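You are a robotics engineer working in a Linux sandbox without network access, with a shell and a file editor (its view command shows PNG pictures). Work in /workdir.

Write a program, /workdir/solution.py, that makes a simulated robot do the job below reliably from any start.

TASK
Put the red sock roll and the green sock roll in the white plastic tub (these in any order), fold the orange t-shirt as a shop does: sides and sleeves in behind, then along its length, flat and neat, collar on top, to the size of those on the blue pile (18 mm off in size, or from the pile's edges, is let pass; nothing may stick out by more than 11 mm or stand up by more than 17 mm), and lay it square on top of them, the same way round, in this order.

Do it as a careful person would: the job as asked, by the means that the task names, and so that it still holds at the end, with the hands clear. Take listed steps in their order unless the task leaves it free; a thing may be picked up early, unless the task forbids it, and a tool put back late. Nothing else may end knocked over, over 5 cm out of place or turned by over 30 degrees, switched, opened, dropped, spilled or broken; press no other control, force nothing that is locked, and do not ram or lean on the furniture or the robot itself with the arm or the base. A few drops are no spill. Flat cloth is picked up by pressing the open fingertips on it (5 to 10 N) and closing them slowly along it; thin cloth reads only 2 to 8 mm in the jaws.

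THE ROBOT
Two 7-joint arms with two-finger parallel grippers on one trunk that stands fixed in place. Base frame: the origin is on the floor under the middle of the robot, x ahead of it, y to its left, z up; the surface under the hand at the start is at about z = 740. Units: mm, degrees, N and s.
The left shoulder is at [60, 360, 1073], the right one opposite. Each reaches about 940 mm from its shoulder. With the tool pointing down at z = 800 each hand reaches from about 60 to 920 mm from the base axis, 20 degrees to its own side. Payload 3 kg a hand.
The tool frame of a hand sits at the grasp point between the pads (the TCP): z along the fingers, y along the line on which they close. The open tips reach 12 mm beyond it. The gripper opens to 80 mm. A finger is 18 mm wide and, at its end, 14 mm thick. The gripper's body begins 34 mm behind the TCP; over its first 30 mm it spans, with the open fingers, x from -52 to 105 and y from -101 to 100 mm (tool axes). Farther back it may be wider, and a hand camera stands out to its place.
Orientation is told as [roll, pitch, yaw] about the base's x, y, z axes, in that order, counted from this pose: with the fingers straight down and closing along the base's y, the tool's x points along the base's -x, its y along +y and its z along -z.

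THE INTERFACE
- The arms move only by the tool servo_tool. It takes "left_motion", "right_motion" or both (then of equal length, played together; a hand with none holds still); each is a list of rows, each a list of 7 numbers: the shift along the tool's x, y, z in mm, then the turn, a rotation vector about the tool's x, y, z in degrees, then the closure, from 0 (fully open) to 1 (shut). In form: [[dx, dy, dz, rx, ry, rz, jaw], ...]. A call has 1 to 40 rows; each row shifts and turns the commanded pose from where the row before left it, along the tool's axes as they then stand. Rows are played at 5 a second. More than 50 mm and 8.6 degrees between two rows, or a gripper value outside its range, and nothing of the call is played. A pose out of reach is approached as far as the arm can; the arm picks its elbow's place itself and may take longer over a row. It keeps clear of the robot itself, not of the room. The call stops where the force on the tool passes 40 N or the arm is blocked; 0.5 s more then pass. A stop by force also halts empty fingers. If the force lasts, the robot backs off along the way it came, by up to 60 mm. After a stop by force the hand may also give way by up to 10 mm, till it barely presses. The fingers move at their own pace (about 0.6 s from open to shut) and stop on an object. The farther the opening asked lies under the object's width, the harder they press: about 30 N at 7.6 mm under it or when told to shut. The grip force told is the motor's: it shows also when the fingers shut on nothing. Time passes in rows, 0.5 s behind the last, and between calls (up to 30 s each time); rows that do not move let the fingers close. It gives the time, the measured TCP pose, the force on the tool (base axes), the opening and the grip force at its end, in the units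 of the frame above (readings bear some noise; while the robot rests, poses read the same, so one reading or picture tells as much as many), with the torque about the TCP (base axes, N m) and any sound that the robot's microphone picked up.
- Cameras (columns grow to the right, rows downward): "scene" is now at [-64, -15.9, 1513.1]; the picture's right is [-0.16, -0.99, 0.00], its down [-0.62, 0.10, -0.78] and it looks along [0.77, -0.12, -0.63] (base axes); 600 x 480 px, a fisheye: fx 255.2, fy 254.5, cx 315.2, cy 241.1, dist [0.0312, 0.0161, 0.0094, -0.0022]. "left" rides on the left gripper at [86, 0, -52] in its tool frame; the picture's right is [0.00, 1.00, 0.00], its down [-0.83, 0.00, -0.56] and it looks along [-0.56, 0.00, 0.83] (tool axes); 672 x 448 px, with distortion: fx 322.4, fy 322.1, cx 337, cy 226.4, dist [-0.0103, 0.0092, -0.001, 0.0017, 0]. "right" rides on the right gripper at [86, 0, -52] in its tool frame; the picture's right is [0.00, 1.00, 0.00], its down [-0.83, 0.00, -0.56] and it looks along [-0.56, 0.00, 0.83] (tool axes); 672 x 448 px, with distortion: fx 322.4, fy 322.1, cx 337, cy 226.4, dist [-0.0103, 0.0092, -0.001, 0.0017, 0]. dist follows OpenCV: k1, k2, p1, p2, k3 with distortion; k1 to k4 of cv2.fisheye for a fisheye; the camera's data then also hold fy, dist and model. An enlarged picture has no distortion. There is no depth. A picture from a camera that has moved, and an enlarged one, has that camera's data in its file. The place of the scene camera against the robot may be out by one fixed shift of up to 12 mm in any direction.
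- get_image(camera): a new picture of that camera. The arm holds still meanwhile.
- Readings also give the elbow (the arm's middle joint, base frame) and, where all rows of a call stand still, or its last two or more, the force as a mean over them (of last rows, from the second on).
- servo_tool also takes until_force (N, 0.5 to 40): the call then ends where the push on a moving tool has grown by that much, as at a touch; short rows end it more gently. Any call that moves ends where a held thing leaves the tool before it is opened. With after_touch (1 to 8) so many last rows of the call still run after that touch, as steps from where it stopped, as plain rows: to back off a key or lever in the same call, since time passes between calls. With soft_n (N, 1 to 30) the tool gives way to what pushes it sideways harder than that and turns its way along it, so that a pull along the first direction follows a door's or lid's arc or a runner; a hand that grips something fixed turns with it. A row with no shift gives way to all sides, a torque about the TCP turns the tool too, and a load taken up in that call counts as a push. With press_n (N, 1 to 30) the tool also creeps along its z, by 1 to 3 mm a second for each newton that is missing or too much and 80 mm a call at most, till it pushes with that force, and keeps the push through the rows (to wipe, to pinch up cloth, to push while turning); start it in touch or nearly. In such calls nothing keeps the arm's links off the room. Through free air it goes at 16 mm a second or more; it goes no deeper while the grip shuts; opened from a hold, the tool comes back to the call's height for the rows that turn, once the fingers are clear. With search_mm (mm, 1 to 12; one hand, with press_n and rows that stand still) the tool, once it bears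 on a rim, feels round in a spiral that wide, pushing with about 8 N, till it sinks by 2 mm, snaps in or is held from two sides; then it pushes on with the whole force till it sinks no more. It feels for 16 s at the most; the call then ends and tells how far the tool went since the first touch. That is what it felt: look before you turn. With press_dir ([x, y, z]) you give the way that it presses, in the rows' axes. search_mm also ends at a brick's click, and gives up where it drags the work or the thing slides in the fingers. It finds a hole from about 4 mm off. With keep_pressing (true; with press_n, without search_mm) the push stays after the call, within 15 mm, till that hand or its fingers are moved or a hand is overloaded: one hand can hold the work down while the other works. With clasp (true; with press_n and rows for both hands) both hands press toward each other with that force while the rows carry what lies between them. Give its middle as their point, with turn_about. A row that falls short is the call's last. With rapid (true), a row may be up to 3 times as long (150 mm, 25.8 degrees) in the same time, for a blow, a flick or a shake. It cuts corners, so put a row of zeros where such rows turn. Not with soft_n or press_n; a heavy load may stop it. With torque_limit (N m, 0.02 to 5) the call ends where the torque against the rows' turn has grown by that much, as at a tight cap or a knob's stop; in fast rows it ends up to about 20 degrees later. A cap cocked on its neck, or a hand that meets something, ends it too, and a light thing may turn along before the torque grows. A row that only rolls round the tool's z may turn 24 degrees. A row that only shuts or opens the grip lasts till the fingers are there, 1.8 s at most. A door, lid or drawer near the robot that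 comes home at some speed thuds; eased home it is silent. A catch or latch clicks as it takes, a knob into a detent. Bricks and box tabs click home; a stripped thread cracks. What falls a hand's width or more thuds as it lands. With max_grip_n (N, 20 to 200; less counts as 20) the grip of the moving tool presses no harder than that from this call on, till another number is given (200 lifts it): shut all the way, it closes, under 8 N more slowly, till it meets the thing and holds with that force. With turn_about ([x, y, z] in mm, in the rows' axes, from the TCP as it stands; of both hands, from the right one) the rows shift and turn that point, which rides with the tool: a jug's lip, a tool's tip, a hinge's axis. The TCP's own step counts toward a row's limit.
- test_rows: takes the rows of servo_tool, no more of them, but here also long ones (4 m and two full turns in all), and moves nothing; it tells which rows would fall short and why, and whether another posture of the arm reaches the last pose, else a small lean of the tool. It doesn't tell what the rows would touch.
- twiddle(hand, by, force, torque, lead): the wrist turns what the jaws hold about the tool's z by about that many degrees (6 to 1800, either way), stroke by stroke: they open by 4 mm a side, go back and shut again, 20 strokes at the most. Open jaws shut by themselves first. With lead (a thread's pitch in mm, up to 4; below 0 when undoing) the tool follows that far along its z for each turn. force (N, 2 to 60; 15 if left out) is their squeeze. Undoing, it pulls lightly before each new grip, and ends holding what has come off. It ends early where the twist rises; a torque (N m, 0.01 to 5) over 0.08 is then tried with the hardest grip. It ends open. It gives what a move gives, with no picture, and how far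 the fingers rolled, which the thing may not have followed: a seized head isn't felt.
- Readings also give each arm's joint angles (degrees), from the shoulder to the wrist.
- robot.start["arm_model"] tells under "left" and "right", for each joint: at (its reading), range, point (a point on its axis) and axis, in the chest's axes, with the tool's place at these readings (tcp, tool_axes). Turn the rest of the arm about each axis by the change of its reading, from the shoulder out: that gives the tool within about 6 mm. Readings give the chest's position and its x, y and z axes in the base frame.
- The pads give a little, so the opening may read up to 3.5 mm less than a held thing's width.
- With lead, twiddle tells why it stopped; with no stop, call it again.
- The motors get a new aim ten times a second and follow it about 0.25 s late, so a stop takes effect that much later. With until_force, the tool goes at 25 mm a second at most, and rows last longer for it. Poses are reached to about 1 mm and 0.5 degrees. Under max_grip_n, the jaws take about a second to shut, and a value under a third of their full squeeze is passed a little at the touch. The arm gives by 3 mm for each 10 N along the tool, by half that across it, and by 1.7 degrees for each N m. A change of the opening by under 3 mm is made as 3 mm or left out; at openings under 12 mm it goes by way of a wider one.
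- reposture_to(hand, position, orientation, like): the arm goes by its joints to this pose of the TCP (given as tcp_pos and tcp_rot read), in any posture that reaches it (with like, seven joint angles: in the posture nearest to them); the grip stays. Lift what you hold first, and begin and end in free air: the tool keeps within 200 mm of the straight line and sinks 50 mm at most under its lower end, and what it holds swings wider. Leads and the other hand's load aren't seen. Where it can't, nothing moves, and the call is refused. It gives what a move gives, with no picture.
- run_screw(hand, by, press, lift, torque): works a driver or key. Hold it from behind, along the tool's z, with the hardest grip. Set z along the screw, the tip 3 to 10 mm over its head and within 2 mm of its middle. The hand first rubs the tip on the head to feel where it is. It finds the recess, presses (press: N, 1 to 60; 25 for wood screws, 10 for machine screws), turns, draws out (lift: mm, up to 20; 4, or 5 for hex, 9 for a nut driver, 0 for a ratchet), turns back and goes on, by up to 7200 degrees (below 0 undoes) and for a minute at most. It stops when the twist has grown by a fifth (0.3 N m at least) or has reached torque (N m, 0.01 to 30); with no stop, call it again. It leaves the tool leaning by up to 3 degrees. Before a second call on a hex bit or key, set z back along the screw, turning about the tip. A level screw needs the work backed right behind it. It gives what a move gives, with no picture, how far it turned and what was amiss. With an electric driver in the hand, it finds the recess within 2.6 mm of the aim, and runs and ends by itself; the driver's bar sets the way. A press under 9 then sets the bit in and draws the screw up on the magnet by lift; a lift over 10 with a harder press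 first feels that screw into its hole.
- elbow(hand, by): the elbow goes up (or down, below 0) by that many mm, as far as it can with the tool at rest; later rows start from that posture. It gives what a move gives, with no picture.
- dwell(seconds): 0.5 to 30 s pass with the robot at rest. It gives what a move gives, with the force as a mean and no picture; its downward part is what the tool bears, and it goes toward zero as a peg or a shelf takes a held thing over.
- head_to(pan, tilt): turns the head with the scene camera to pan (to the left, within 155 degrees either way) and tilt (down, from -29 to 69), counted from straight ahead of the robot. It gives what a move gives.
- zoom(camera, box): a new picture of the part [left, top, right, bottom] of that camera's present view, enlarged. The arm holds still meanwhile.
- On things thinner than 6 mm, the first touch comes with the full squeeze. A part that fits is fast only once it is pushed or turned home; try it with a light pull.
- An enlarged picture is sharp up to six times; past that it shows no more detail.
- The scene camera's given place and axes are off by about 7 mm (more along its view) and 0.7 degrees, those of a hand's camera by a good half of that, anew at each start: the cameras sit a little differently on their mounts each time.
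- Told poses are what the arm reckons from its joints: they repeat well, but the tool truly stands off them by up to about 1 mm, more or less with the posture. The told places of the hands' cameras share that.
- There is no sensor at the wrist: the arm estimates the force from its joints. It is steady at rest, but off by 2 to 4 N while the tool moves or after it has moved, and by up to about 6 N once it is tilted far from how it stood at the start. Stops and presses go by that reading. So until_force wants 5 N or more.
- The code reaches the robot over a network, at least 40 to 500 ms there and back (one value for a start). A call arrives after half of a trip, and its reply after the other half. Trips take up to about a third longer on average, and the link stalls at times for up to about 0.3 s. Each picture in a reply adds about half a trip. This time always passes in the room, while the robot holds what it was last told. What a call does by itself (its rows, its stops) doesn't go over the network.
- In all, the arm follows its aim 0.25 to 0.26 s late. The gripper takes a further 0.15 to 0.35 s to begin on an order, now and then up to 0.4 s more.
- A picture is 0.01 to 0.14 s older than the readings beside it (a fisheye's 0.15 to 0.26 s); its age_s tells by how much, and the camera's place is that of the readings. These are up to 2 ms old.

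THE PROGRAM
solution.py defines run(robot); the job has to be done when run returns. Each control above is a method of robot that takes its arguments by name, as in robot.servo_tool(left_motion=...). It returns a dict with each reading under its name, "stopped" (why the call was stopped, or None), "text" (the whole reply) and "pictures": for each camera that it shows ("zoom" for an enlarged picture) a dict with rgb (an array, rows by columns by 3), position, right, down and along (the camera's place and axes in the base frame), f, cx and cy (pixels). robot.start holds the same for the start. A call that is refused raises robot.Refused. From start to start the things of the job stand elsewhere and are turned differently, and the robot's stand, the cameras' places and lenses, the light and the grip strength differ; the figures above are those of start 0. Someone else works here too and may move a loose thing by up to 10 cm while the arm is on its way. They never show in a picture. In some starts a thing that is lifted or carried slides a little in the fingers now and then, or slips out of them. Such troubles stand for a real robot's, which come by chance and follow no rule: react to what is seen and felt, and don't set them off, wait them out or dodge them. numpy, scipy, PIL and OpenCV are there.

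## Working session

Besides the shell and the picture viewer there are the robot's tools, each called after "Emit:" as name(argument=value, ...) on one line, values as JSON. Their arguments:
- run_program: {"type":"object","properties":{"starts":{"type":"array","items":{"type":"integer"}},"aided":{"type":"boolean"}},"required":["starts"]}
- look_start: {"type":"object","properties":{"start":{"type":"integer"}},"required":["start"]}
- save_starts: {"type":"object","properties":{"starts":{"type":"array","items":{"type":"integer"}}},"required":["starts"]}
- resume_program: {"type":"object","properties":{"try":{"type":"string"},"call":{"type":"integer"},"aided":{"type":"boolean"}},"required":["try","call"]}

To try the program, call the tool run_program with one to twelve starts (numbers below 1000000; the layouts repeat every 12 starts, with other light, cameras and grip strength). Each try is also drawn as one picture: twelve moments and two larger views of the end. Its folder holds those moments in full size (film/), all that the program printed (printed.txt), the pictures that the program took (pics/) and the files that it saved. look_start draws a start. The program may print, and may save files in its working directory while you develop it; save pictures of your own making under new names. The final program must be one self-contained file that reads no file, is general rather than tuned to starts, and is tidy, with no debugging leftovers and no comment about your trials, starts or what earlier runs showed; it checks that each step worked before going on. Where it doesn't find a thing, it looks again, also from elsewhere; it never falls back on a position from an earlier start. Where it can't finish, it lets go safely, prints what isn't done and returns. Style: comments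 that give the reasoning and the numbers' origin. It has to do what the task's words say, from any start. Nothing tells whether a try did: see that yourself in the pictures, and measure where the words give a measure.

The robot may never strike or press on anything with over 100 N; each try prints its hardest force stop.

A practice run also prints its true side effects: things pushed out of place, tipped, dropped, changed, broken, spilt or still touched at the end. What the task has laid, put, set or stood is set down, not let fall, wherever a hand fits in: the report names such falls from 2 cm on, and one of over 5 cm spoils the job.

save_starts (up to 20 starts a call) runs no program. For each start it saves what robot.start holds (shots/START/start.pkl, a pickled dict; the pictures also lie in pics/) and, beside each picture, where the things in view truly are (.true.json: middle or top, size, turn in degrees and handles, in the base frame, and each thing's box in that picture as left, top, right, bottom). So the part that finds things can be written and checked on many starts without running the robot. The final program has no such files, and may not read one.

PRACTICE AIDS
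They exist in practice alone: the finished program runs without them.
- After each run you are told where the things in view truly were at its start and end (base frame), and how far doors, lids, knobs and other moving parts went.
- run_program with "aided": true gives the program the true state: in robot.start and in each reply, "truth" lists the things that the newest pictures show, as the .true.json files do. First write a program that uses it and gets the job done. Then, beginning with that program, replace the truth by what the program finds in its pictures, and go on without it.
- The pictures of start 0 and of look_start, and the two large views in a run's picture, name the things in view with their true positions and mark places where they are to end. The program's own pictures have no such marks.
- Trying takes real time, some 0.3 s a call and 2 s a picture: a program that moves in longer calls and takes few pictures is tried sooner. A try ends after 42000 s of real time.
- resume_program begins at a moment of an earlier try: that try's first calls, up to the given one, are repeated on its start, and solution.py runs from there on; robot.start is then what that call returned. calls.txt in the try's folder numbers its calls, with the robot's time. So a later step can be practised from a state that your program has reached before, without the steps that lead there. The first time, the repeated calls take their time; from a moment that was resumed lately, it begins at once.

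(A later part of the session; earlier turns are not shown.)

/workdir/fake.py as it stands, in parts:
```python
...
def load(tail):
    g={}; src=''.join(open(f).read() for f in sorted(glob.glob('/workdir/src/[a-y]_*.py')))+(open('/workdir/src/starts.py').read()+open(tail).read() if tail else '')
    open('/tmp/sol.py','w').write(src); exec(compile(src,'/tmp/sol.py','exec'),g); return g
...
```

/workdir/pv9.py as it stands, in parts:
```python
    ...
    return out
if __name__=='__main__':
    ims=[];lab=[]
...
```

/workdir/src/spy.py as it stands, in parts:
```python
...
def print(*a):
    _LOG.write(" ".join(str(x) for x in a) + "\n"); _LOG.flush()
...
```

View /workdir/view/a.png

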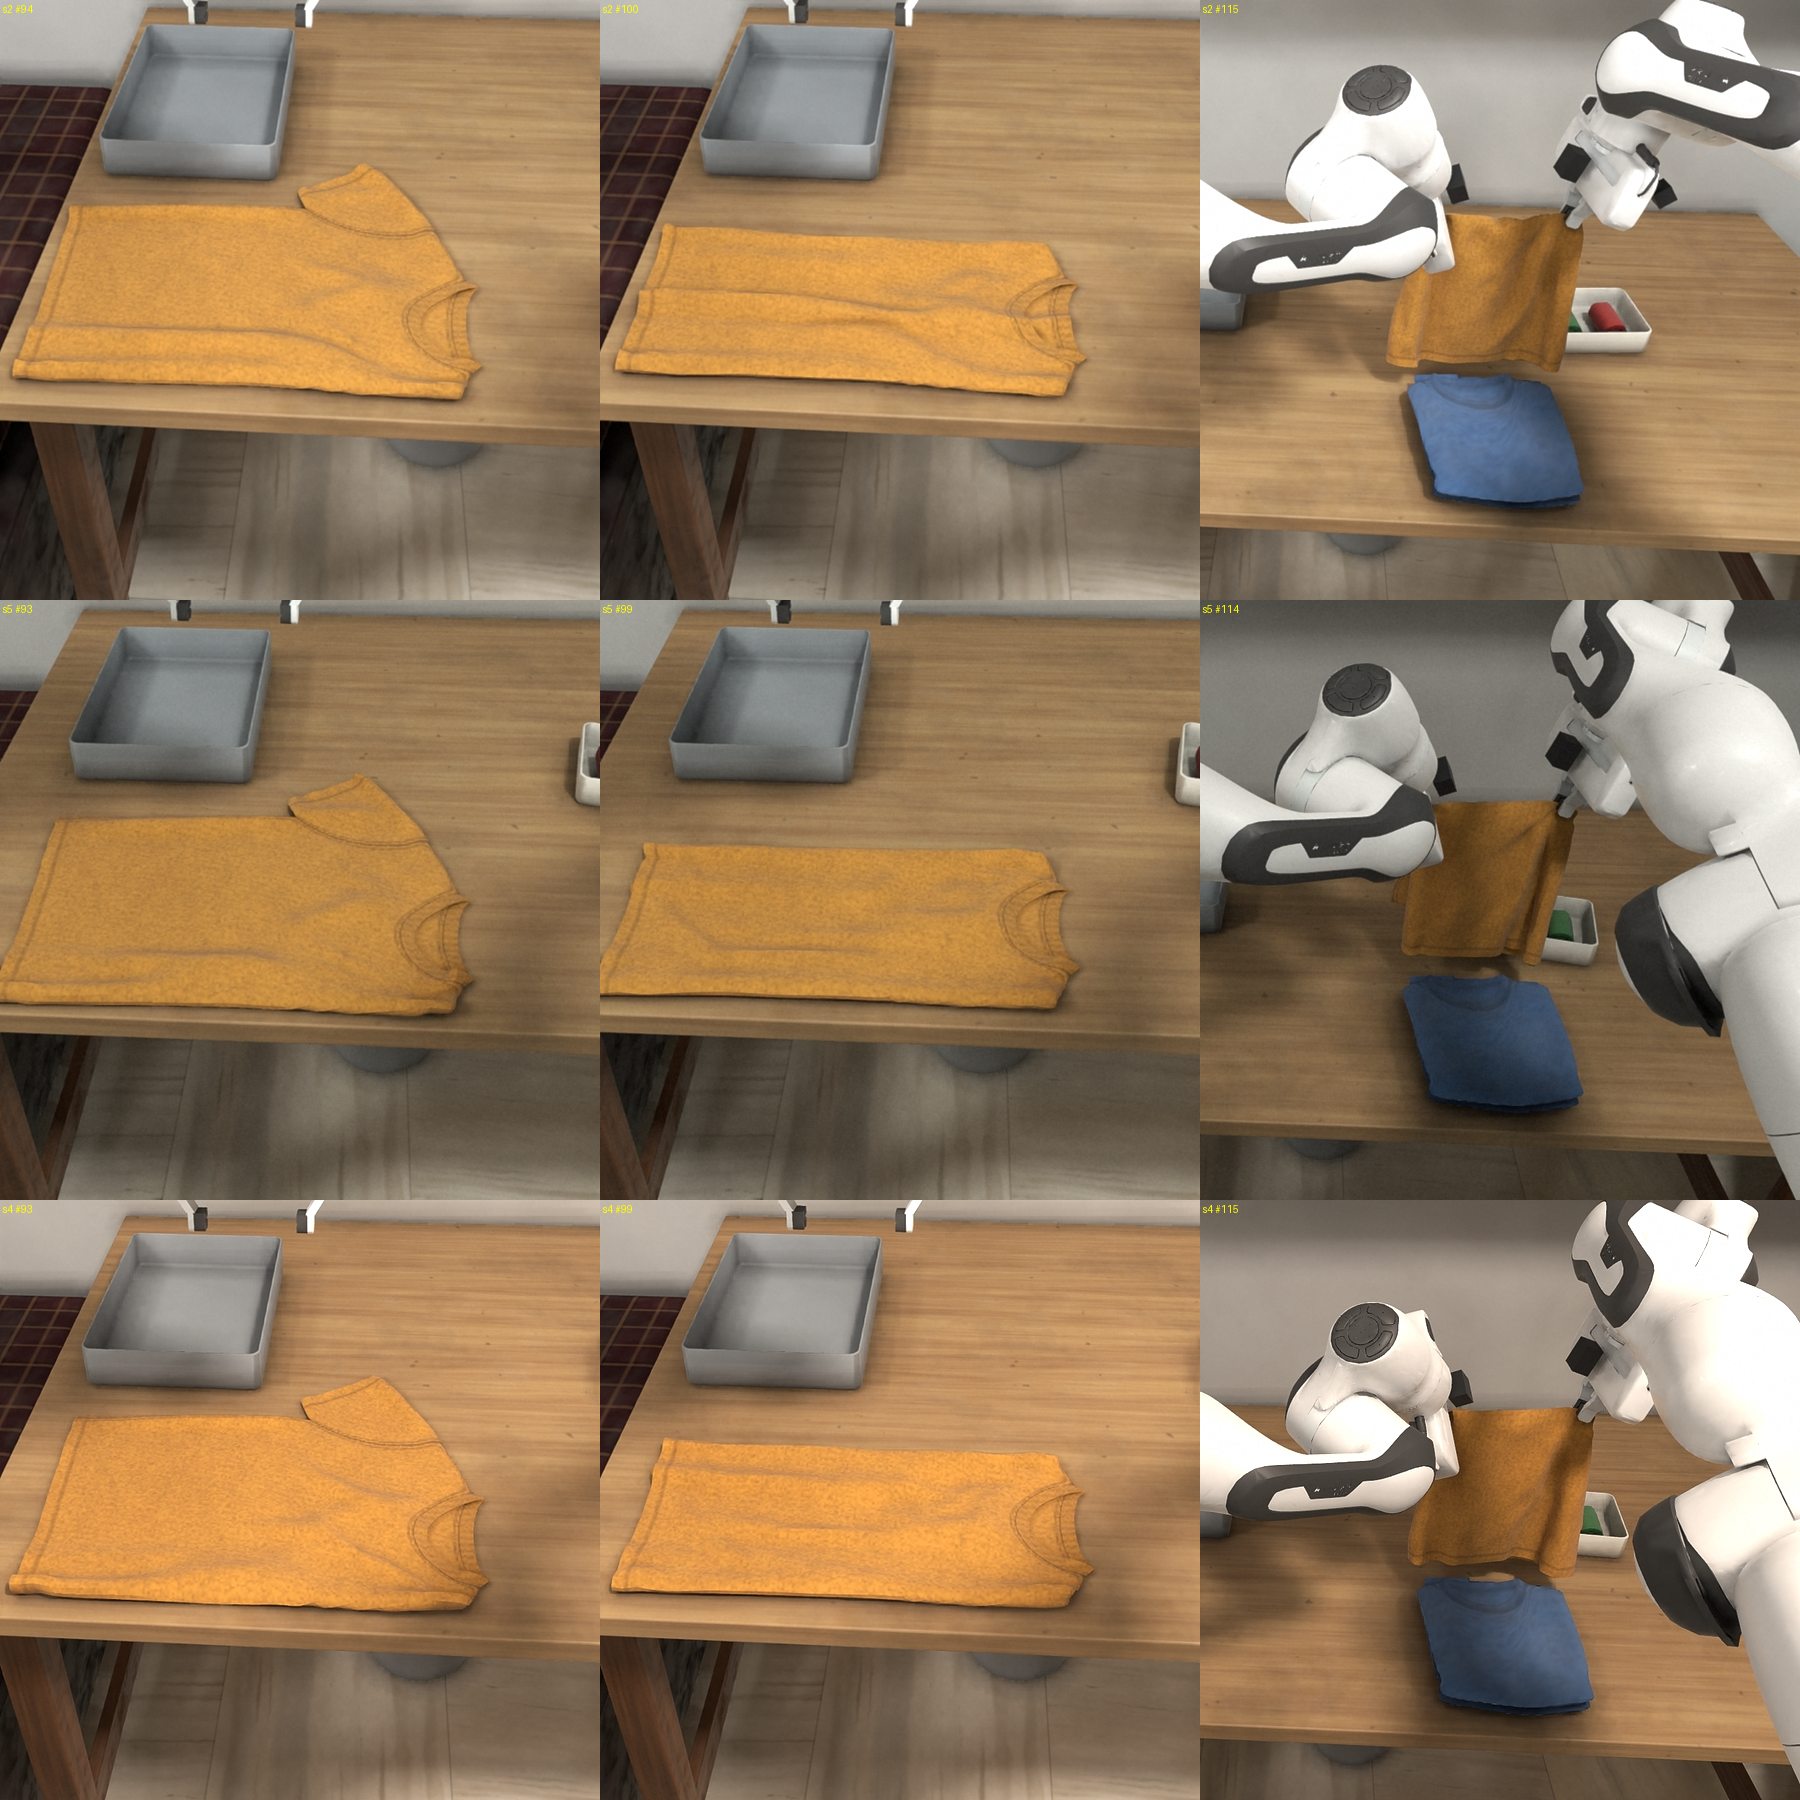

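```bash
cd /workdir
nproc; free -g | head -2; which gcc cc g++ clang tcc rustc go; python3 -c "import numba" ; python3 -c "import mujoco; print(mujoco.__version__)"; python3 -m pip list 2>/dev/null | head -40
cat > solution.py <<'E'
import time
def run(robot):
    f = open("log.txt", "a")
    f.write("begin %.0f\n" % time.time())
    for _ in range(3):
        robot.dwell(seconds=3)
    f.write("end %.0f\n" % time.time())
E
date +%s
```

```text
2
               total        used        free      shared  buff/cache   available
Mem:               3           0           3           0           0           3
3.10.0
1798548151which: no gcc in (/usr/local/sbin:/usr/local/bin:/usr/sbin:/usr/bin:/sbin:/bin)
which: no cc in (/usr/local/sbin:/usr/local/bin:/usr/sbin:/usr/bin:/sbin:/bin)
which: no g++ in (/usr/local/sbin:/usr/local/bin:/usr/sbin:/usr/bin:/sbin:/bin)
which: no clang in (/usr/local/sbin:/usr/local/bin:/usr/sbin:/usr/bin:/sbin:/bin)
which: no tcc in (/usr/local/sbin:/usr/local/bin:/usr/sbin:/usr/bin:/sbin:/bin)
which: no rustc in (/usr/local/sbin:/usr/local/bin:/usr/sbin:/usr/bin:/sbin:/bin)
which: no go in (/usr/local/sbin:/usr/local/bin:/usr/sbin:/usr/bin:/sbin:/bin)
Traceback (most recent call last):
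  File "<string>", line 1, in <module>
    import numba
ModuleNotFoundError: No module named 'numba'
```

Emit:
resume_program(try="013_start0", call=6)

```text
start 0: the program ran to its end; ended at 22 s after 3 calls; force stops 0; side effects: none; picture: runs/014_start0/film.png
truly, at the start (base frame, mm): red sock roll middle [627.0, -194.0, 762.0], turned -79.0 degrees; tub top [941.0, -318.0, 744.0], turned -84.0 degrees; green sock roll middle [760.0, -197.0, 762.0], turned -99.0 degrees; orange t-shirt middle [735.0, 362.0, 769.0], its own corners (two of the hem, then the upper outer ends) [[723.0, 277.0, 746.0], [768.0, 355.0, 758.0], [633.0, 356.0, 745.0], [806.0, 336.0, 745.0]], the middle of its top edge [659.0, 440.0, 747.0], 19% lying open; folded blue t-shirt middle [698.0, -389.0, 771.0], turned -75.0 degrees; grey laundry basket middle [733.0, 370.0, 770.0], turned -99.0 degrees; folded blue t-shirt middle [705.0, -393.0, 750.0], turned -77.0 degrees
truly, at the end (base frame, mm): red sock roll middle [627.0, -194.0, 762.0], turned -79.0 degrees; tub top [941.0, -318.0, 744.0], turned -84.0 degrees; green sock roll middle [760.0, -197.0, 762.0], turned -99.0 degrees; orange t-shirt middle [735.0, 362.0, 769.0], its own corners (two of the hem, then the upper outer ends) [[723.0, 277.0, 746.0], [768.0, 355.0, 758.0], [633.0, 356.0, 745.0], [806.0, 336.0, 745.0]], the middle of its top edge [659.0, 440.0, 747.0], 19% lying open; folded blue t-shirt middle [698.0, -389.0, 771.0], turned -75.0 degrees; folded blue t-shirt middle [705.0, -393.0, 750.0], turned -77.0 degrees; grey laundry basket middle [733.0, 370.0, 770.0], turned -99.0 degrees
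```

Emit:
resume_program(try="013_start2", call=6)

```text
start 2: the program ran to its end; ended at 21 s after 3 calls; force stops 0; side effects: none; picture: runs/015_start2/film.png
truly, at the start (base frame, mm): red sock roll middle [624.0, -332.0, 762.0], turned -104.0 degrees; tub top [936.0, -455.0, 744.0], turned -86.0 degrees; green sock roll middle [750.0, -349.0, 762.0], turned -94.0 degrees; orange t-shirt middle [712.0, 191.0, 769.0], its own corners (two of the hem, then the upper outer ends) [[716.0, 105.0, 746.0], [744.0, 190.0, 758.0], [613.0, 165.0, 745.0], [785.0, 178.0, 745.0]], the middle of its top edge [622.0, 253.0, 747.0], 19% lying open; grey laundry basket middle [708.0, 198.0, 770.0], turned -88.0 degrees; folded blue t-shirt middle [683.0, -526.0, 771.0], turned -97.0 degrees; folded blue t-shirt middle [689.0, -532.0, 750.0], turned -100.0 degrees
truly, at the end (base frame, mm): red sock roll middle [624.0, -332.0, 762.0], turned -104.0 degrees; tub top [936.0, -455.0, 744.0], turned -86.0 degrees; green sock roll middle [750.0, -349.0, 762.0], turned -94.0 degrees; orange t-shirt middle [712.0, 191.0, 769.0], its own corners (two of the hem, then the upper outer ends) [[716.0, 105.0, 746.0], [744.0, 190.0, 758.0], [613.0, 165.0, 745.0], [785.0, 178.0, 745.0]], the middle of its top edge [622.0, 253.0, 747.0], 19% lying open; grey laundry basket middle [708.0, 198.0, 770.0], turned -88.0 degrees; folded blue t-shirt middle [683.0, -526.0, 771.0], turned -97.0 degrees; folded blue t-shirt middle [689.0, -532.0, 750.0], turned -100.0 degrees
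```

```bash
cd /workdir; ls runs | tail -3; tail runs/01[45]*/log.txt
```

```text
013_start9
014_start0
015_start2
==> runs/014_start0/log.txt <==
begin 1798548225
end 1798548246

==> runs/015_start2/log.txt <==
begin 1798548329
end 1798548361
```

```bash
mkdir -p /workdir/sim; cd /workdir/sim; cat > cloth.py <<'E'
"""my own rough cloth model (outline measured from pictures), for comparing fold strategies offline"""
import numpy as np, mujoco, time, cv2
from scipy.spatial import Delaunay
HALF=[(0,18),(30,13),(57,0),(69,11),(152,44),(215,80),(273,127),(222,212),(187,200),(180,260),(180,485),(0,485)]
def mesh(h):
    half=np.array(HALF,float); full=np.vstack([half,(half*(-1,1))[-2:0:-1]]); P=[]
    keep=[0,2,4,6,7,8,10,11]; o=np.vstack([half[keep],(half[keep]*(-1,1))[-2:0:-1]])
    for a,b in zip(o,np.roll(o,-1,0)):
        n=max(1,int(round(np.linalg.norm(b-a)/h))); P+=[a+(b-a)*k/n for k in range(n)]
    c=o.astype(np.float32)
    nx=int(round(360/h)); ny=int(round(485/h)); hx,hy=360/nx,485/ny
    for j in range(ny+1):
        for i in range(-8,nx+9):
            p=(-180+i*hx,j*hy)
            if cv2.pointPolygonTest(c,p,True)>0.55*h: P.append(p)
    P=np.array(P); J=P+np.random.default_rng(0).normal(0,1e-3,P.shape); T=Delaunay(J).simplices
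    ar=lambda t:((P[t[1]]-P[t[0]])[0]*(P[t[2]]-P[t[0]])[1]-(P[t[1]]-P[t[0]])[1]*(P[t[2]]-P[t[0]])[0])/2
    T=np.array([t if ar(t)>0 else t[::-1] for t in T if cv2.pointPolygonTest(c,tuple(P[t].mean(0)),True)>1 and abs(ar(t))>5])
    return P,T
class Sim:
    """lengths in mm outside, table top at z=0"""
    def __init__(s,h=22,young=3e4,thick=1e-3,mass=0.12,mu_t=0.6,mu_c=0.6,mu_p=0.8,r=1.8,dt=0.002,damp=0.3,front=530,iters=20):
        s.P,s.T=mesh(h); n=len(s.P); s.r=r
        pts=np.c_[s.P/1000,np.zeros(n)]
        xml=f'''<mujoco><option timestep="{dt}" solver="CG" iterations="{iters}" tolerance="1e-6" integrator="Euler" jacobian="sparse"/><size memory="200M"/>
<worldbody><geom name="table" type="box" size="0.5 1.2 0.02" pos="{front/1000+0.5} 0 -0.02" friction="{mu_t} 0 0" priority="1" solref="0.005 1"/>
<body name="pile" mocap="true" pos="0 0 -1"><geom type="box" size="0.114 0.102 0.0205" friction="{mu_p} 0 0" priority="1" solref="0.005 1"/></body>
<flexcomp name="c" type="direct" dim="2" radius="{r/1000}" mass="{mass}" point="{' '.join('%.5f'%v for v in pts.ravel())}" element="{' '.join(map(str,s.T.ravel()))}">
<edge equality="true" damping="0" solref="0.004 1" solimp="0.95 0.99 0.001"/><elasticity young="{young}" poisson="0" thickness="{thick}" elastic2d="bend"/>
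<contact selfcollide="auto" internal="false" friction="{mu_c} 0 0" solref="0.005 1" condim="3"/></flexcomp></worldbody></mujoco>'''
        s.m=mujoco.MjModel.from_xml_string(xml); s.d=mujoco.MjData(s.m); s.rest=pts.copy(); s.dt=dt
        s.m.dof_damping[:]=damp*mass/n*10; s.mv=mass/n; s.grips={}; s.film=[]; s.pile=None; s.m0=s.m.dof_armature.copy()
    @property
    def X(s): return (s.rest+s.d.qpos.reshape(-1,3))*1000
    def put(s,X): s.d.qpos[:]=(X/1000-s.rest).ravel(); s.d.qvel[:]=0
    def set_pile(s,xy,turn):
        s.d.mocap_pos[0]=[xy[0]/1000,xy[1]/1000,0.0205]; s.d.mocap_quat[0]=[np.cos(np.radians(turn/2)),0,0,np.sin(np.radians(turn/2))]; s.pile=(np.array(xy,float),turn)
    def vert(s,a,d): return int(np.argmin(np.linalg.norm(s.P-(a,d),axis=1)))
    def grip(s,name,ids,at):
        """vertices ride with a hand at [x,y,z,yaw]"""
        at=np.array(at,float); s.grips[name]=[np.array(ids),rot(s.X[ids]-at[:3],-at[3]),at]
        for i in ids: s.m.dof_armature[3*i:3*i+3]=50*s.mv
    def drop(s,*names):
        for n in names or list(s.grips):
            for i in s.grips.pop(n)[0]: s.m.dof_armature[3*i:3*i+3]=0
    def move(s,t,**goal):
        k=max(1,int(round(t/s.dt))); A={n:g[2].copy() for n,g in s.grips.items()}; q=s.d.qpos.reshape(-1,3); v=s.d.qvel.reshape(-1,3)
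        for i in range(k):
            for n,g in s.grips.items():
                b=np.array(goal.get(n,A[n]),float); g[2]=A[n]+(b-A[n])*(i+1)/k
                want=(g[2][:3]+rot(g[1],g[2][3]))/1000-s.rest[g[0]]
                v[g[0]]=(want-q[g[0]])/s.dt*0.5
            mujoco.mj_step(s.m,s.d)
        if not np.isfinite(s.d.qpos).all() or s.d.warning[mujoco.mjtWarning.mjWARN_BADQACC].number: raise RuntimeError('unstable')
    def path(s,*legs,speed=200):
        for leg in legs:
            leg=dict(leg); sp=leg.pop('speed',speed)
            s.move(max(np.linalg.norm(np.array(p[:3])-s.grips[n][2][:3]) for n,p in leg.items())/sp+1e-3,**leg)
    def shot(s,label=''): s.film.append((label,s.X.copy(),s.pile))
def rot(V,a):
    c,n=np.cos(np.radians(a)),np.sin(np.radians(a)); return np.asarray(V)@np.array([[c,n,0],[-n,c,0],[0,0,1]])
def draw(P,T,X,pile=None,label='',view='top',c=None,size=420,span=620):
    """painter's picture; the front is orange, the back purple"""
    im=np.full((size,size,3),235,np.uint8); c=np.r_[(X.min(0)+X.max(0))[:2]/2,0] if c is None else np.array(c,float)
    if view=='top': R=np.array([[0,-1,0],[-1,0,0],[0,0,1.]])
    else:
        az,el=np.radians(view); f=np.array([np.cos(az)*np.cos(el),np.sin(az)*np.cos(el),-np.sin(el)]); r=np.cross(f,[0,0,1]); r/=np.linalg.norm(r); R=np.array([r,np.cross(f,r),-f]); c=c+(0,0,60)
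    pr=lambda Y:((Y-c)@R.T*size/span+(size/2,size/2,0))
    if pile is not None:
        B=rot([[114,102,41],[114,-102,41],[-114,-102,41],[-114,102,41]],pile[1])+np.r_[pile[0],0]; cv2.fillPoly(im,[pr(B)[:,:2].astype(np.int32)],(120,150,210))
    Q=pr(X); N=np.cross(X[T[:,1]]-X[T[:,0]],X[T[:,2]]-X[T[:,0]]); N/=np.linalg.norm(N,axis=1)[:,None]+1e-9
    zb=np.full((size,size),-1e9,np.float32); L=np.array([.35,.35,.87]) if view=='top' else R[2]*0.8+(0,0,.5)
    for t,nn in zip(T,N):
        q=Q[t]; x0,y0=np.maximum(np.floor(q[:,:2].min(0)).astype(int),0); x1,y1=np.minimum(np.ceil(q[:,:2].max(0)).astype(int)+1,size)
        if x1<=x0 or y1<=y0: continue
        M=np.c_[q[:,:2],np.ones(3)]
        if abs(np.linalg.det(M))<1e-3: continue
        yy,xx=np.mgrid[y0:y1,x0:x1]; w=np.stack([xx,yy,np.ones_like(xx)],-1)@np.linalg.inv(M); z=w@q[:,2]; ok=(w.min(-1)>=-1e-6)&(z>zb[y0:y1,x0:x1])
        side=np.abs(P[t,0]).mean()>187; col=np.array(((255,170,60),(255,215,90))[int(side)] if nn@R[2]>0 else ((190,120,220),(120,200,160))[int(side)])
        im[y0:y1,x0:x1][ok]=np.clip(col*(0.35+0.65*abs(nn@L)),0,255); zb[y0:y1,x0:x1][ok]=z[ok]
    e=(np.abs(np.diff(zb,axis=0,prepend=zb[:1]))>2.2*size/span+(0 if view=='top' else 4))|(np.abs(np.diff(zb,axis=1,prepend=zb[:,:1]))>2.2*size/span+(0 if view=='top' else 4)); im[e]//=2
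    cv2.putText(im,label,(4,14),0,0.45,(0,0,0),1); return im
def sheet(ims,path,cols=4):
    ims=list(ims)+[np.zeros_like(ims[0])]*(-len(ims)%cols)
    cv2.imwrite(path,np.vstack([np.hstack(ims[i:i+cols]) for i in range(0,len(ims),cols)])[...,::-1])
def flat(P,origin=(667,-120),up=True,z=2.0):
    """collar toward -y"""
    return np.c_[origin[0]+P[:,0]*(1 if up else -1),origin[1]+P[:,1],np.full(len(P),z)]
def strip(P,origin=(667,-120),w=104,up=True,taper=0):
    """side folds made by geometry: flaps under (face up) or on top (face down)"""
    a,d=P.T; W=w-taper*d/485; R=np.where(a<0,7.5,5.5)*np.where(d<230,1,0.8); s=np.abs(a)-(W-R); arc=np.clip(s/R,0,np.pi)
    x=np.where(s<0,np.abs(a),W-R+R*np.sin(arc)-np.maximum(s-np.pi*R,0))*np.sign(a); z=np.where(s<0,0,R*(1-np.cos(arc)))
    return np.c_[origin[0]+x*(1 if up else -1),origin[1]+d,(17-z) if up else 2+z]
if __name__=='__main__':
    s=Sim(); print(len(s.P),len(s.T)); s.put(strip(s.P)); t=time.time(); s.move(0.6); print(time.time()-t,s.d.ncon,s.X[:,2].max(),np.ptp(s.X,axis=0))
    a=draw(s.P,s.T,s.X); s.put(strip(s.P,up=False)); s.move(0.6);  print(s.X[:,2].max(),np.ptp(s.X,axis=0))
    sheet([a,draw(s.P,s.T,s.X),draw(s.P,s.T,s.X,view=(-60,25))],'/workdir/view/a.png',3)
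E
timeout 500 python3 cloth.py
```

```text
414 740
1.2078464031219482 100 15.573898599216616 [213.6505763  485.07208679  20.43302217]
16.703540250173397 [225.1142205  484.55708551  19.20806836]
```

View /workdir/view/a.png

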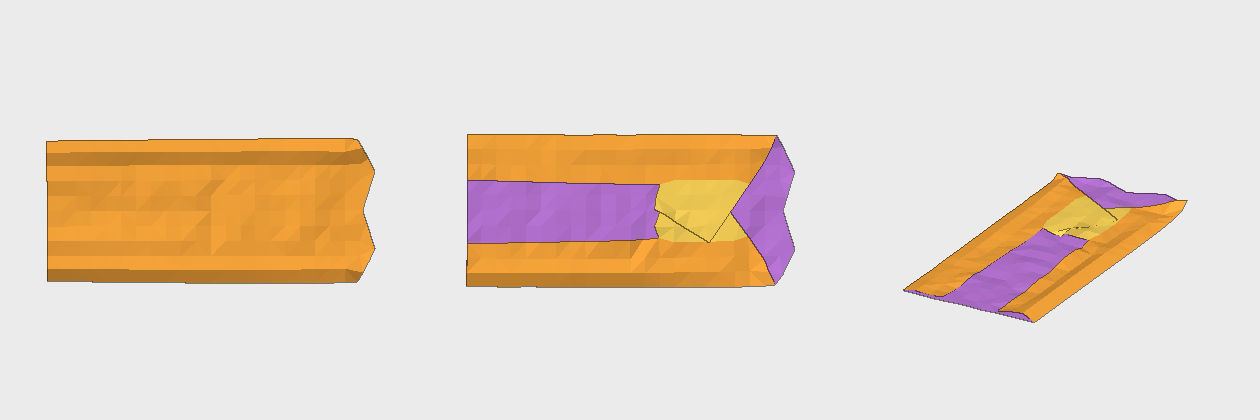

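```bash
cd /workdir/sim; python3 - <<'E'
s=open('cloth.py').read()
a=s.index('class Sim:'); b=s.index('def rot(')
new='''class Sim:
    """explicit mass-spring cloth; mm, table top at z=0, unit vertex mass"""
    def __init__(s,h=19,ell=9.0,mu_t=0.6,mu_c=0.6,mu_p=0.7,th=3.2,dt=4e-4,air=3.0,front=530,k=1.6e6):
        s.P,s.T=mesh(h); P,T=s.P,s.T; n=s.n=len(P); s.__dict__.update(mu_t=mu_t,mu_c=mu_c,mu_p=mu_p,th=th,dt=dt,air=air,front=front,k=k)
        E={}
        for t in T:
            for i in range(3): E.setdefault(tuple(sorted((t[i],t[(i+1)%3]))),[]).append(t[(i+2)%3])
        e=np.array(list(E)); s.L=np.linalg.norm(P[e[:,0]]-P[e[:,1]],axis=1)
        s.D=sp.csr_matrix((np.tile([1.,-1],len(e)),(np.repeat(np.arange(len(e)),2),e.ravel())),shape=(len(e),n)); s.Dt=s.D.T.tocsr()
        cr=lambda u,v:abs(u[0]*v[1]-u[1]*v[0]); cot=lambda u,v:u@v/cr(u,v); R=[];C=[];V=[];j=0
        for (a,b),o in E.items():
            if len(o)<2: continue
            c,d=o; e0=P[b]-P[a]; c1,c2,c3,c4=cot(e0,P[c]-P[a]),cot(e0,P[d]-P[a]),cot(-e0,P[c]-P[b]),cot(-e0,P[d]-P[b])
            w=np.sqrt(1.0/((cr(e0,P[c]-P[a])+cr(e0,P[d]-P[a]))/2)); R+=[j]*4; C+=[a,b,c,d]; V+=[w*(c3+c4),w*(c1+c2),-w*(c1+c3),-w*(c2+c4)]; j+=1
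        K=sp.csr_matrix((V,(R,C)),shape=(j,n)); s.Q=(K.T@K*(9810*ell**3/h**2)).tocsr()
        bd=e[[len(o)==1 for o in E.values()]]; ax=np.abs(P[e[:,0]]-P[e[:,1]]); dg=e[ax.min(1)>0.5*h]; ex=np.unique(np.vstack([bd,dg]),axis=0)
        s.Si=np.vstack([np.c_[np.arange(n),np.arange(n)],ex]); s.SP=P[s.Si].mean(1); s.TP=P[T].mean(1); s.h=h
        s.V=np.zeros((n,3)); s.X=np.zeros((n,3)); s.grips={}; s.film=[]; s.pile=None; s.count=0; s.t=0
    def put(s,X): s.X=X.astype(float).copy(); s.V[:]=0; s.count=0
    def set_pile(s,xy,turn): s.pile=(np.array(xy,float),turn)
    def vert(s,a,d): return int(np.argmin(np.linalg.norm(s.P-(a,d),axis=1)))
    def grip(s,name,ids,at):
        """vertices ride with a hand at [x,y,z,yaw]"""
        at=np.array(at,float); s.grips[name]=[np.array(ids),rot(s.X[ids]-at[:3],-at[3]),at]
    def drop(s,*names):
        for n in names or list(s.grips): s.grips.pop(n)
    def pairs(s):
        X=s.X; S=X[s.Si].mean(1); A=X[s.T]; M=cKDTree(S).sparse_distance_matrix(cKDTree(A.mean(1)),0.95*s.h,output_type='ndarray'); i,t=M['i'],M['j']
        ok=((s.SP[i]-s.TP[t])**2).sum(1)>(1.15*s.h)**2; i,t=i[ok],t[ok]
        u,v=A[:,1]-A[:,0],A[:,2]-A[:,0]; N=np.cross(u,v); a2=(N*N).sum(1)[:,None]; U=np.cross(v,N)/a2; W=np.cross(N,u)/a2; N/=np.sqrt(a2)
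        d=S[i]-A[t,0]; z=dot(d,N[t]); b1=dot(d,U[t]); b2=dot(d,W[t]); b=np.c_[1-b1-b2,b1,b2]
        ok=(b.min(1)>-0.08)&(np.abs(z)<s.th+3.0); i,t,z,b=i[ok],t[ok],z[ok],b[ok]; m=len(i)
        s.N=N[t]*np.sign(z)[:,None]; idx=np.c_[s.Si[i],s.T[t]]; w=np.c_[np.full((m,2),0.5),-b]
        s.C=sp.csr_matrix((w.ravel(),idx.ravel(),np.arange(m+1)*5),shape=(m,s.n)); s.Ct=s.C.T
        act=(np.abs(z)<s.th+0.3); Ab=abs(s.C); load=Ab.T@act.astype(float); s.meff=1/np.maximum(Ab@load,2.0); s.nc=m
    def solid(s):
        """nearest plane of the table (with its front edge) or the pile, for each vertex"""
        X=s.X; r=10.0
        def box(L,half):
            q=np.abs(L)-(half-r); o=np.maximum(q,0); l=np.linalg.norm(o,axis=1); N=np.where(l[:,None]>1e-9,o/(l[:,None]+1e-12),np.eye(3)[q.argmax(1)])*np.sign(L)
            return l+np.minimum(q.max(1),0)-r,N
        d,N=box(X-(s.front+500,0,-20),np.array([500,1500,20.])); mu=np.full(s.n,s.mu_t); s.planes=[(N,dot(N,X)-d+s.th/2,s.mu_t)]
        if s.pile is not None:
            d,N=box(rot(X-np.r_[s.pile[0],0],-s.pile[1]),np.array([114,102,41.])); N=rot(N,s.pile[1]); s.planes.append((N,dot(N,X)-d+s.th/2,s.mu_p))
    def step(s,hold):
        if s.count%12==0: s.pairs(); s.solid()
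        s.count+=1; X,V,dt=s.X,s.V,s.dt; s.t+=dt
        Y=X+V*(0.5*dt); e=s.D@Y; l=np.sqrt(dot(e,e)); st=l-s.L; F=s.Dt@(e*(-s.k*np.where(st<0,0.25,1)*st/l)[:,None])-s.Q@(X+V*0.01); F[:,2]-=9810
        V+=F*dt; V*=1-s.air*dt
        if s.nc:
            rv=s.C@V; vn=dot(rv,s.N); pen=s.th-dot(s.C@X,s.N); jn=np.where(pen>0,np.maximum(np.minimum(pen,1.5)*2.5e5*dt-0.25*vn,0),0)*s.meff*2
            vt=rv-vn[:,None]*s.N; sp_=np.sqrt(dot(vt,vt))+1e-9; V+=s.Ct@(s.N*jn[:,None]-vt*np.minimum(s.mu_c*jn/sp_,s.meff*1.5)[:,None])
        for N,c,mu in s.planes:
            vn=dot(V,N); gap=dot(N,X)-c; jn=np.maximum(-vn-np.where(gap<0,0.05*gap,gap)/dt,0); vt=V-vn[:,None]*N
            V+=N*jn[:,None]-vt*np.minimum(mu*jn/(np.sqrt(dot(vt,vt))+1e-9),1)[:,None]
        for ids,want in hold: V[ids]=(want-X[ids])/dt*0.2
        X+=V*dt
    def move(s,t,**goal):
        k=max(1,int(round(t/s.dt))); A={n:g[2].copy() for n,g in s.grips.items()}
        for i in range(k):
            if i%4==0:
                hold=[]
                for n,g in s.grips.items():
                    b=np.array(goal.get(n,A[n]),float); g[2]=A[n]+(b-A[n])*min(i+4,k)/k; hold.append((g[0],g[2][:3]+rot(g[1],g[2][3])))
            s.step(hold)
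        if not np.isfinite(s.X).all(): raise RuntimeError('unstable')
    def path(s,*legs,speed=200):
        for leg in legs:
            leg=dict(leg); v=leg.pop('speed',speed)
            s.move(max(np.linalg.norm(np.array(p[:3])-s.grips[n][2][:3]) for n,p in leg.items())/v+1e-3,**leg)
    def shot(s,label=''): s.film.append((label,s.X.copy(),s.pile))
def dot(a,b): return np.einsum('ij,ij->i',a,b)
'''
s=s[:a]+new+s[b:]
s=s.replace('import numpy as np, mujoco, time, cv2','import os; os.environ["OMP_NUM_THREADS"]=os.environ["OPENBLAS_NUM_THREADS"]="1"\nimport numpy as np, time, cv2, scipy.sparse as sp').replace('import Delaunay','import Delaunay, cKDTree').replace('s.d.ncon','s.nc')
s=s.replace("R=np.where(a<0,7.5,5.5)*np.where(d<230,1,0.8)","R=np.where(a<0,8.5,5.5)").replace('(17-z)','(19-z)')
open('cloth.py','w').write(s)
E
timeout 500 python3 cloth.py
```

```text
564 1030
0.9513418674468994 1442 21.343369495128748 [204.80972093 484.93691319  19.7433695 ]
19.785848770528105 [208.91488926 484.7499669   18.18584877]
```

View /workdir/view/a.png

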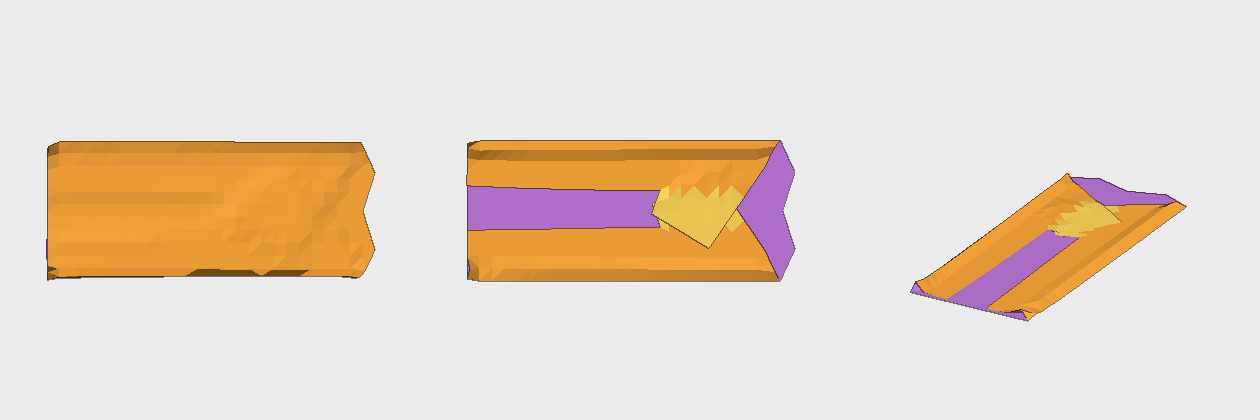

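```bash
cd /workdir; cat > /tmp/t.py <<'E'
import re,ast,numpy as np
for s in (0,2,3,4,5,6,7,8,10,11):
    L=open('runs/013_start%d/log.txt'%s).read().split('\n'); out='s%-2d'%s
    def tr(i):
        while 'TRUTH' not in L[i]: i-=1
        return np.array(ast.literal_eval(re.search(r'TRUTH (\[.*?\]\])',L[i])[1])),int(re.search(r'top (\d+)',L[i])[1])
    for i,l in enumerate(L):
        if l.startswith('near fold'):
            t,top=tr(i); v=[float(x) for x in re.findall(r'-?\d+\.\d*',l)]
            out+=' NF: top %d mid %.0f A %d B %d C %d D %d'%(top,v[0],*t[:4,0])
        if l.startswith('strip'):
            t,top=tr(i); v=[float(x) for x in re.findall(r'-?\d+\.\d*',l)]
            out+=' | ST: top %d edges %.0f %.0f A %d B %d C %d D %d'%(top,v[0]+v[6],v[0]+v[8],*t[:4,0])
            p=[x for x in L[i:] if 'press_n' in x][0]; out+=' | w '+' '.join(re.findall(r' w(\d+\.\d)',p))
    print(out)
E
python3 /tmp/t.py
cd sim; cat > e1.py <<'E'
from cloth import *
import sys,pickle
AP=17.0   # the apex of a pinched ridge is this far above the tips
def pinch(s,**spots):
    """spots: name -> (x,y,yaw, layers)"""
    goal={}
    for n,(x,y,yaw,layers) in spots.items():
        d=np.hypot(s.X[:,0]-x,s.X[:,1]-y); near=np.nonzero(d<14.5)[0]; near=near[np.argsort(-s.X[near,2])]; groups=[]
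        for i in near:
            for g in groups:
                if np.linalg.norm(s.P[g[0]]-s.P[i])<30 and abs(s.X[g[0],2]-s.X[i,2])<7: g.append(i); break
            else: groups.append([i])
        ids=[min(g,key=lambda i:d[i]) for g in groups[:layers]]
        z=s.X[ids[0],2]; s.grip(n,ids,(x,y,z-AP,yaw)); goal[n]=(x,y,max(0,z-8),yaw)
    s.move(0.25,**goal)
def two(x,h,y0,y1): return dict(a=(x,y0,h,0),b=(x,y1,h,0))
def near_fold(s,end=35):
    y0,y1=-120+44,-120+471; P=s.P
    X=np.c_[np.full(s.n,900.)+np.where(P[:,0]<-107,-4,4)*np.minimum(np.abs(P[:,0]+107)/19,1),-120+P[:,1],372+AP-np.abs(P[:,0]+107)]; s.put(X)
    s.grip('a',[s.vert(-107,44)],(900,y0,372,0)); s.grip('b',[s.vert(-107,471)],(900,y1,372,0)); s.move(0.6)
    s.path(dict(two(908,360,y0,y1),speed=75),dict(two(875,267,y0,y1),speed=160),dict(two(530+end+31,24,y0,y1),speed=160),dict(two(530+end,10,y0,y1),speed=80)); s.drop(); s.move(0.5)
def corners(s): return [s.X[s.vert(*p)] for p in ((180,485),(-180,485),(-273,127),(273,127))]
def far_fold(s,drag=25):
    x=np.percentile(s.X[:,0],2)+207; y0,y1=-120+44,-120+471
    pinch(s,a=(x,y0,0,1),b=(x,y1,0,1))
    s.path(*(dict(two(x-w,h,y0,y1),speed=5*v) for w,h,v in ((35,60,35),(105,140,40),(165,168,35),(156,148,25),(64,62,28),(22,24,20),(20-drag,11,16)))); s.drop(); s.move(0.5)
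def rep(s,n): print(n,'top %.0f edges %.0f %.0f'%(740+s.X[:,2].max(),s.X[:,0].min(),s.X[:,0].max()),'ABCD',np.round([c[0] for c in corners(s)]),flush=True); s.shot(n)
def at(m,h,ang,span,speed):
    hf=span/2*np.array([np.cos(np.radians(ang)),np.sin(np.radians(ang))]); return dict(a=(*(m+hf),h,ang),b=(*(m-hf),h,ang),speed=speed)
def packet(s,n,turn=0):
    L=rot(s.X-np.r_[s.pile[0],0],-s.pile[1]) if s.pile is not None else rot(s.X-s.X.mean(0)*(1,1,0),-turn)
    print(n,'x %.0f..%.0f y %.0f..%.0f size %.0f x %.0f top %.0f'%(L[:,0].min(),L[:,0].max(),L[:,1].min(),L[:,1].max(),np.ptp(L[:,0]),np.ptp(L[:,1]),L[:,2].max()),
      'ABCD y',np.round([L[s.vert(*p),1] for p in ((180,485),(-180,485),(-273,127),(273,127))]),flush=True); s.shot(n)
def hang(s,layers=1):
    mid=s.X[np.abs(s.P[:,1]-242)<30]; n,f=mid[:,0].min()+20,mid[:,0].max()-14; y=(s.X[:,1].min()+s.X[:,1].max())/2+2
    pinch(s,a=(f,y,0,layers),b=(n,y,0,layers)); s.set_pile((668,-250),0); here=np.array([(n+f)/2,y]); last=np.array([561,-250.]); t=last+(247,0)
    s.path(*(at(here+(t-here)*k,41+247,90*k,f-n,200) for k in np.linspace(0,1,5))); s.move(0.8); s.shot('hang')
    s.path(at(t,41+222,90,f-n,60),at(last+(28,0),71,90,f-n,130),at(last,56,90,f-n,70)); s.drop(); s.move(0.5)
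def film(s,views=('top',)): return [draw(s.P,s.T,X,p,l,v) for l,X,p in s.film for v in ((views if not l.startswith(('hang','mid')) else [(-20,25)]))]
if __name__=='__main__':
    kw=eval('dict(%s)'%sys.argv[2]); s=Sim(**kw); print(kw); near_fold(s); rep(s,'near'); far_fold(s); rep(s,'strip'); hang(s); packet(s,'packet')
    pickle.dump(film(s),open('/tmp/film%s.pkl'%sys.argv[1],'wb'))
E
cat > join.py <<'E'
from cloth import *
import sys,pickle
F=[pickle.load(open('/tmp/film%s.pkl'%k,'rb')) for k in sys.argv[1:]]; n=max(map(len,F))
sheet([i for f in F for i in f+[np.zeros_like(f[0])]*(n-len(f))],'/workdir/view/a.png',n)
E
time (python3 e1.py 0 "ell=9" > /tmp/o0 & python3 e1.py 1 "ell=6,mu_t=0.4,mu_c=0.6" > /tmp/o1; wait); cat /tmp/o0 /tmp/o1; python3 join.py 0 1
```

```text
s0  NF: top 766 mid 658 A 821 B 615 C 710 D 923 | ST: top 766 edges 574 792 A 739 B 623 C 715 D 667 | w 2.7 4.2
s2  NF: top 761 mid 658 A 823 B 623 C 690 D 918 | ST: top 766 edges 565 782 A 760 B 622 C 712 D 646 | w 3.6 4.8
s3  NF: top 763 mid 643 A 812 B 601 C 699 D 894 | ST: top 767 edges 555 764 A 713 B 609 C 705 D 671 | w 6.2 3.1
s4  NF: top 764 mid 655 A 827 B 614 C 691 D 922 | ST: top 763 edges 562 782 A 733 B 616 C 706 D 636 | w 5.2 4.0
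s5  NF: top 760 mid 646 A 815 B 603 C 693 D 906 | ST: top 763 edges 552 766 A 704 B 608 C 700 D 630 | w 6.8 4.8
s6  NF: top 763 mid 657 A 827 B 617 C 711 D 922 | ST: top 763 edges 569 781 A 736 B 624 C 714 D 644 | w 4.8 3.0
s7  NF: top 766 mid 640 A 808 B 609 C 699 D 908 | ST: top 764 edges 552 763 A 722 B 609 C 704 D 656 | w 3.9 3.9
s8  NF: top 766 mid 659 A 825 B 620 C 710 D 919 | ST: top 764 edges 568 789 A 756 B 625 C 712 D 650 | w 3.1 2.8
s10 NF: top 766 mid 656 A 827 B 619 C 710 D 924 | ST: top 768 edges 569 778 A 731 B 632 C 711 D 691 | w 3.1 3.1
s11 NF: top 762 mid 642 A 807 B 608 C 702 D 909 | ST: top 763 edges 552 772 A 735 B 610 C 706 D 655 | w 2.7 0.0
{'ell': 9}
near top 764 edges 563 907 ABCD [847. 632. 733. 907.]
strip top 762 edges 573 780 ABCD [703. 641. 734. 610.]
packet x -99..128 y -152..139 size 227 x 291 top 87 ABCD y [  49. -101.  -24.   88.]
{'ell': 6, 'mu_t': 0.4, 'mu_c': 0.6}
near top 764 edges 563 906 ABCD [846. 637. 681. 901.]
strip top 765 edges 568 776 ABCD [720. 644. 691. 658.]
packet x -102..135 y -129..148 size 237 x 277 top 80 ABCD y [ 95. -79. -28.  84.]
real	0m21.944s
user	0m42.675s
sys	0m0.493s
```

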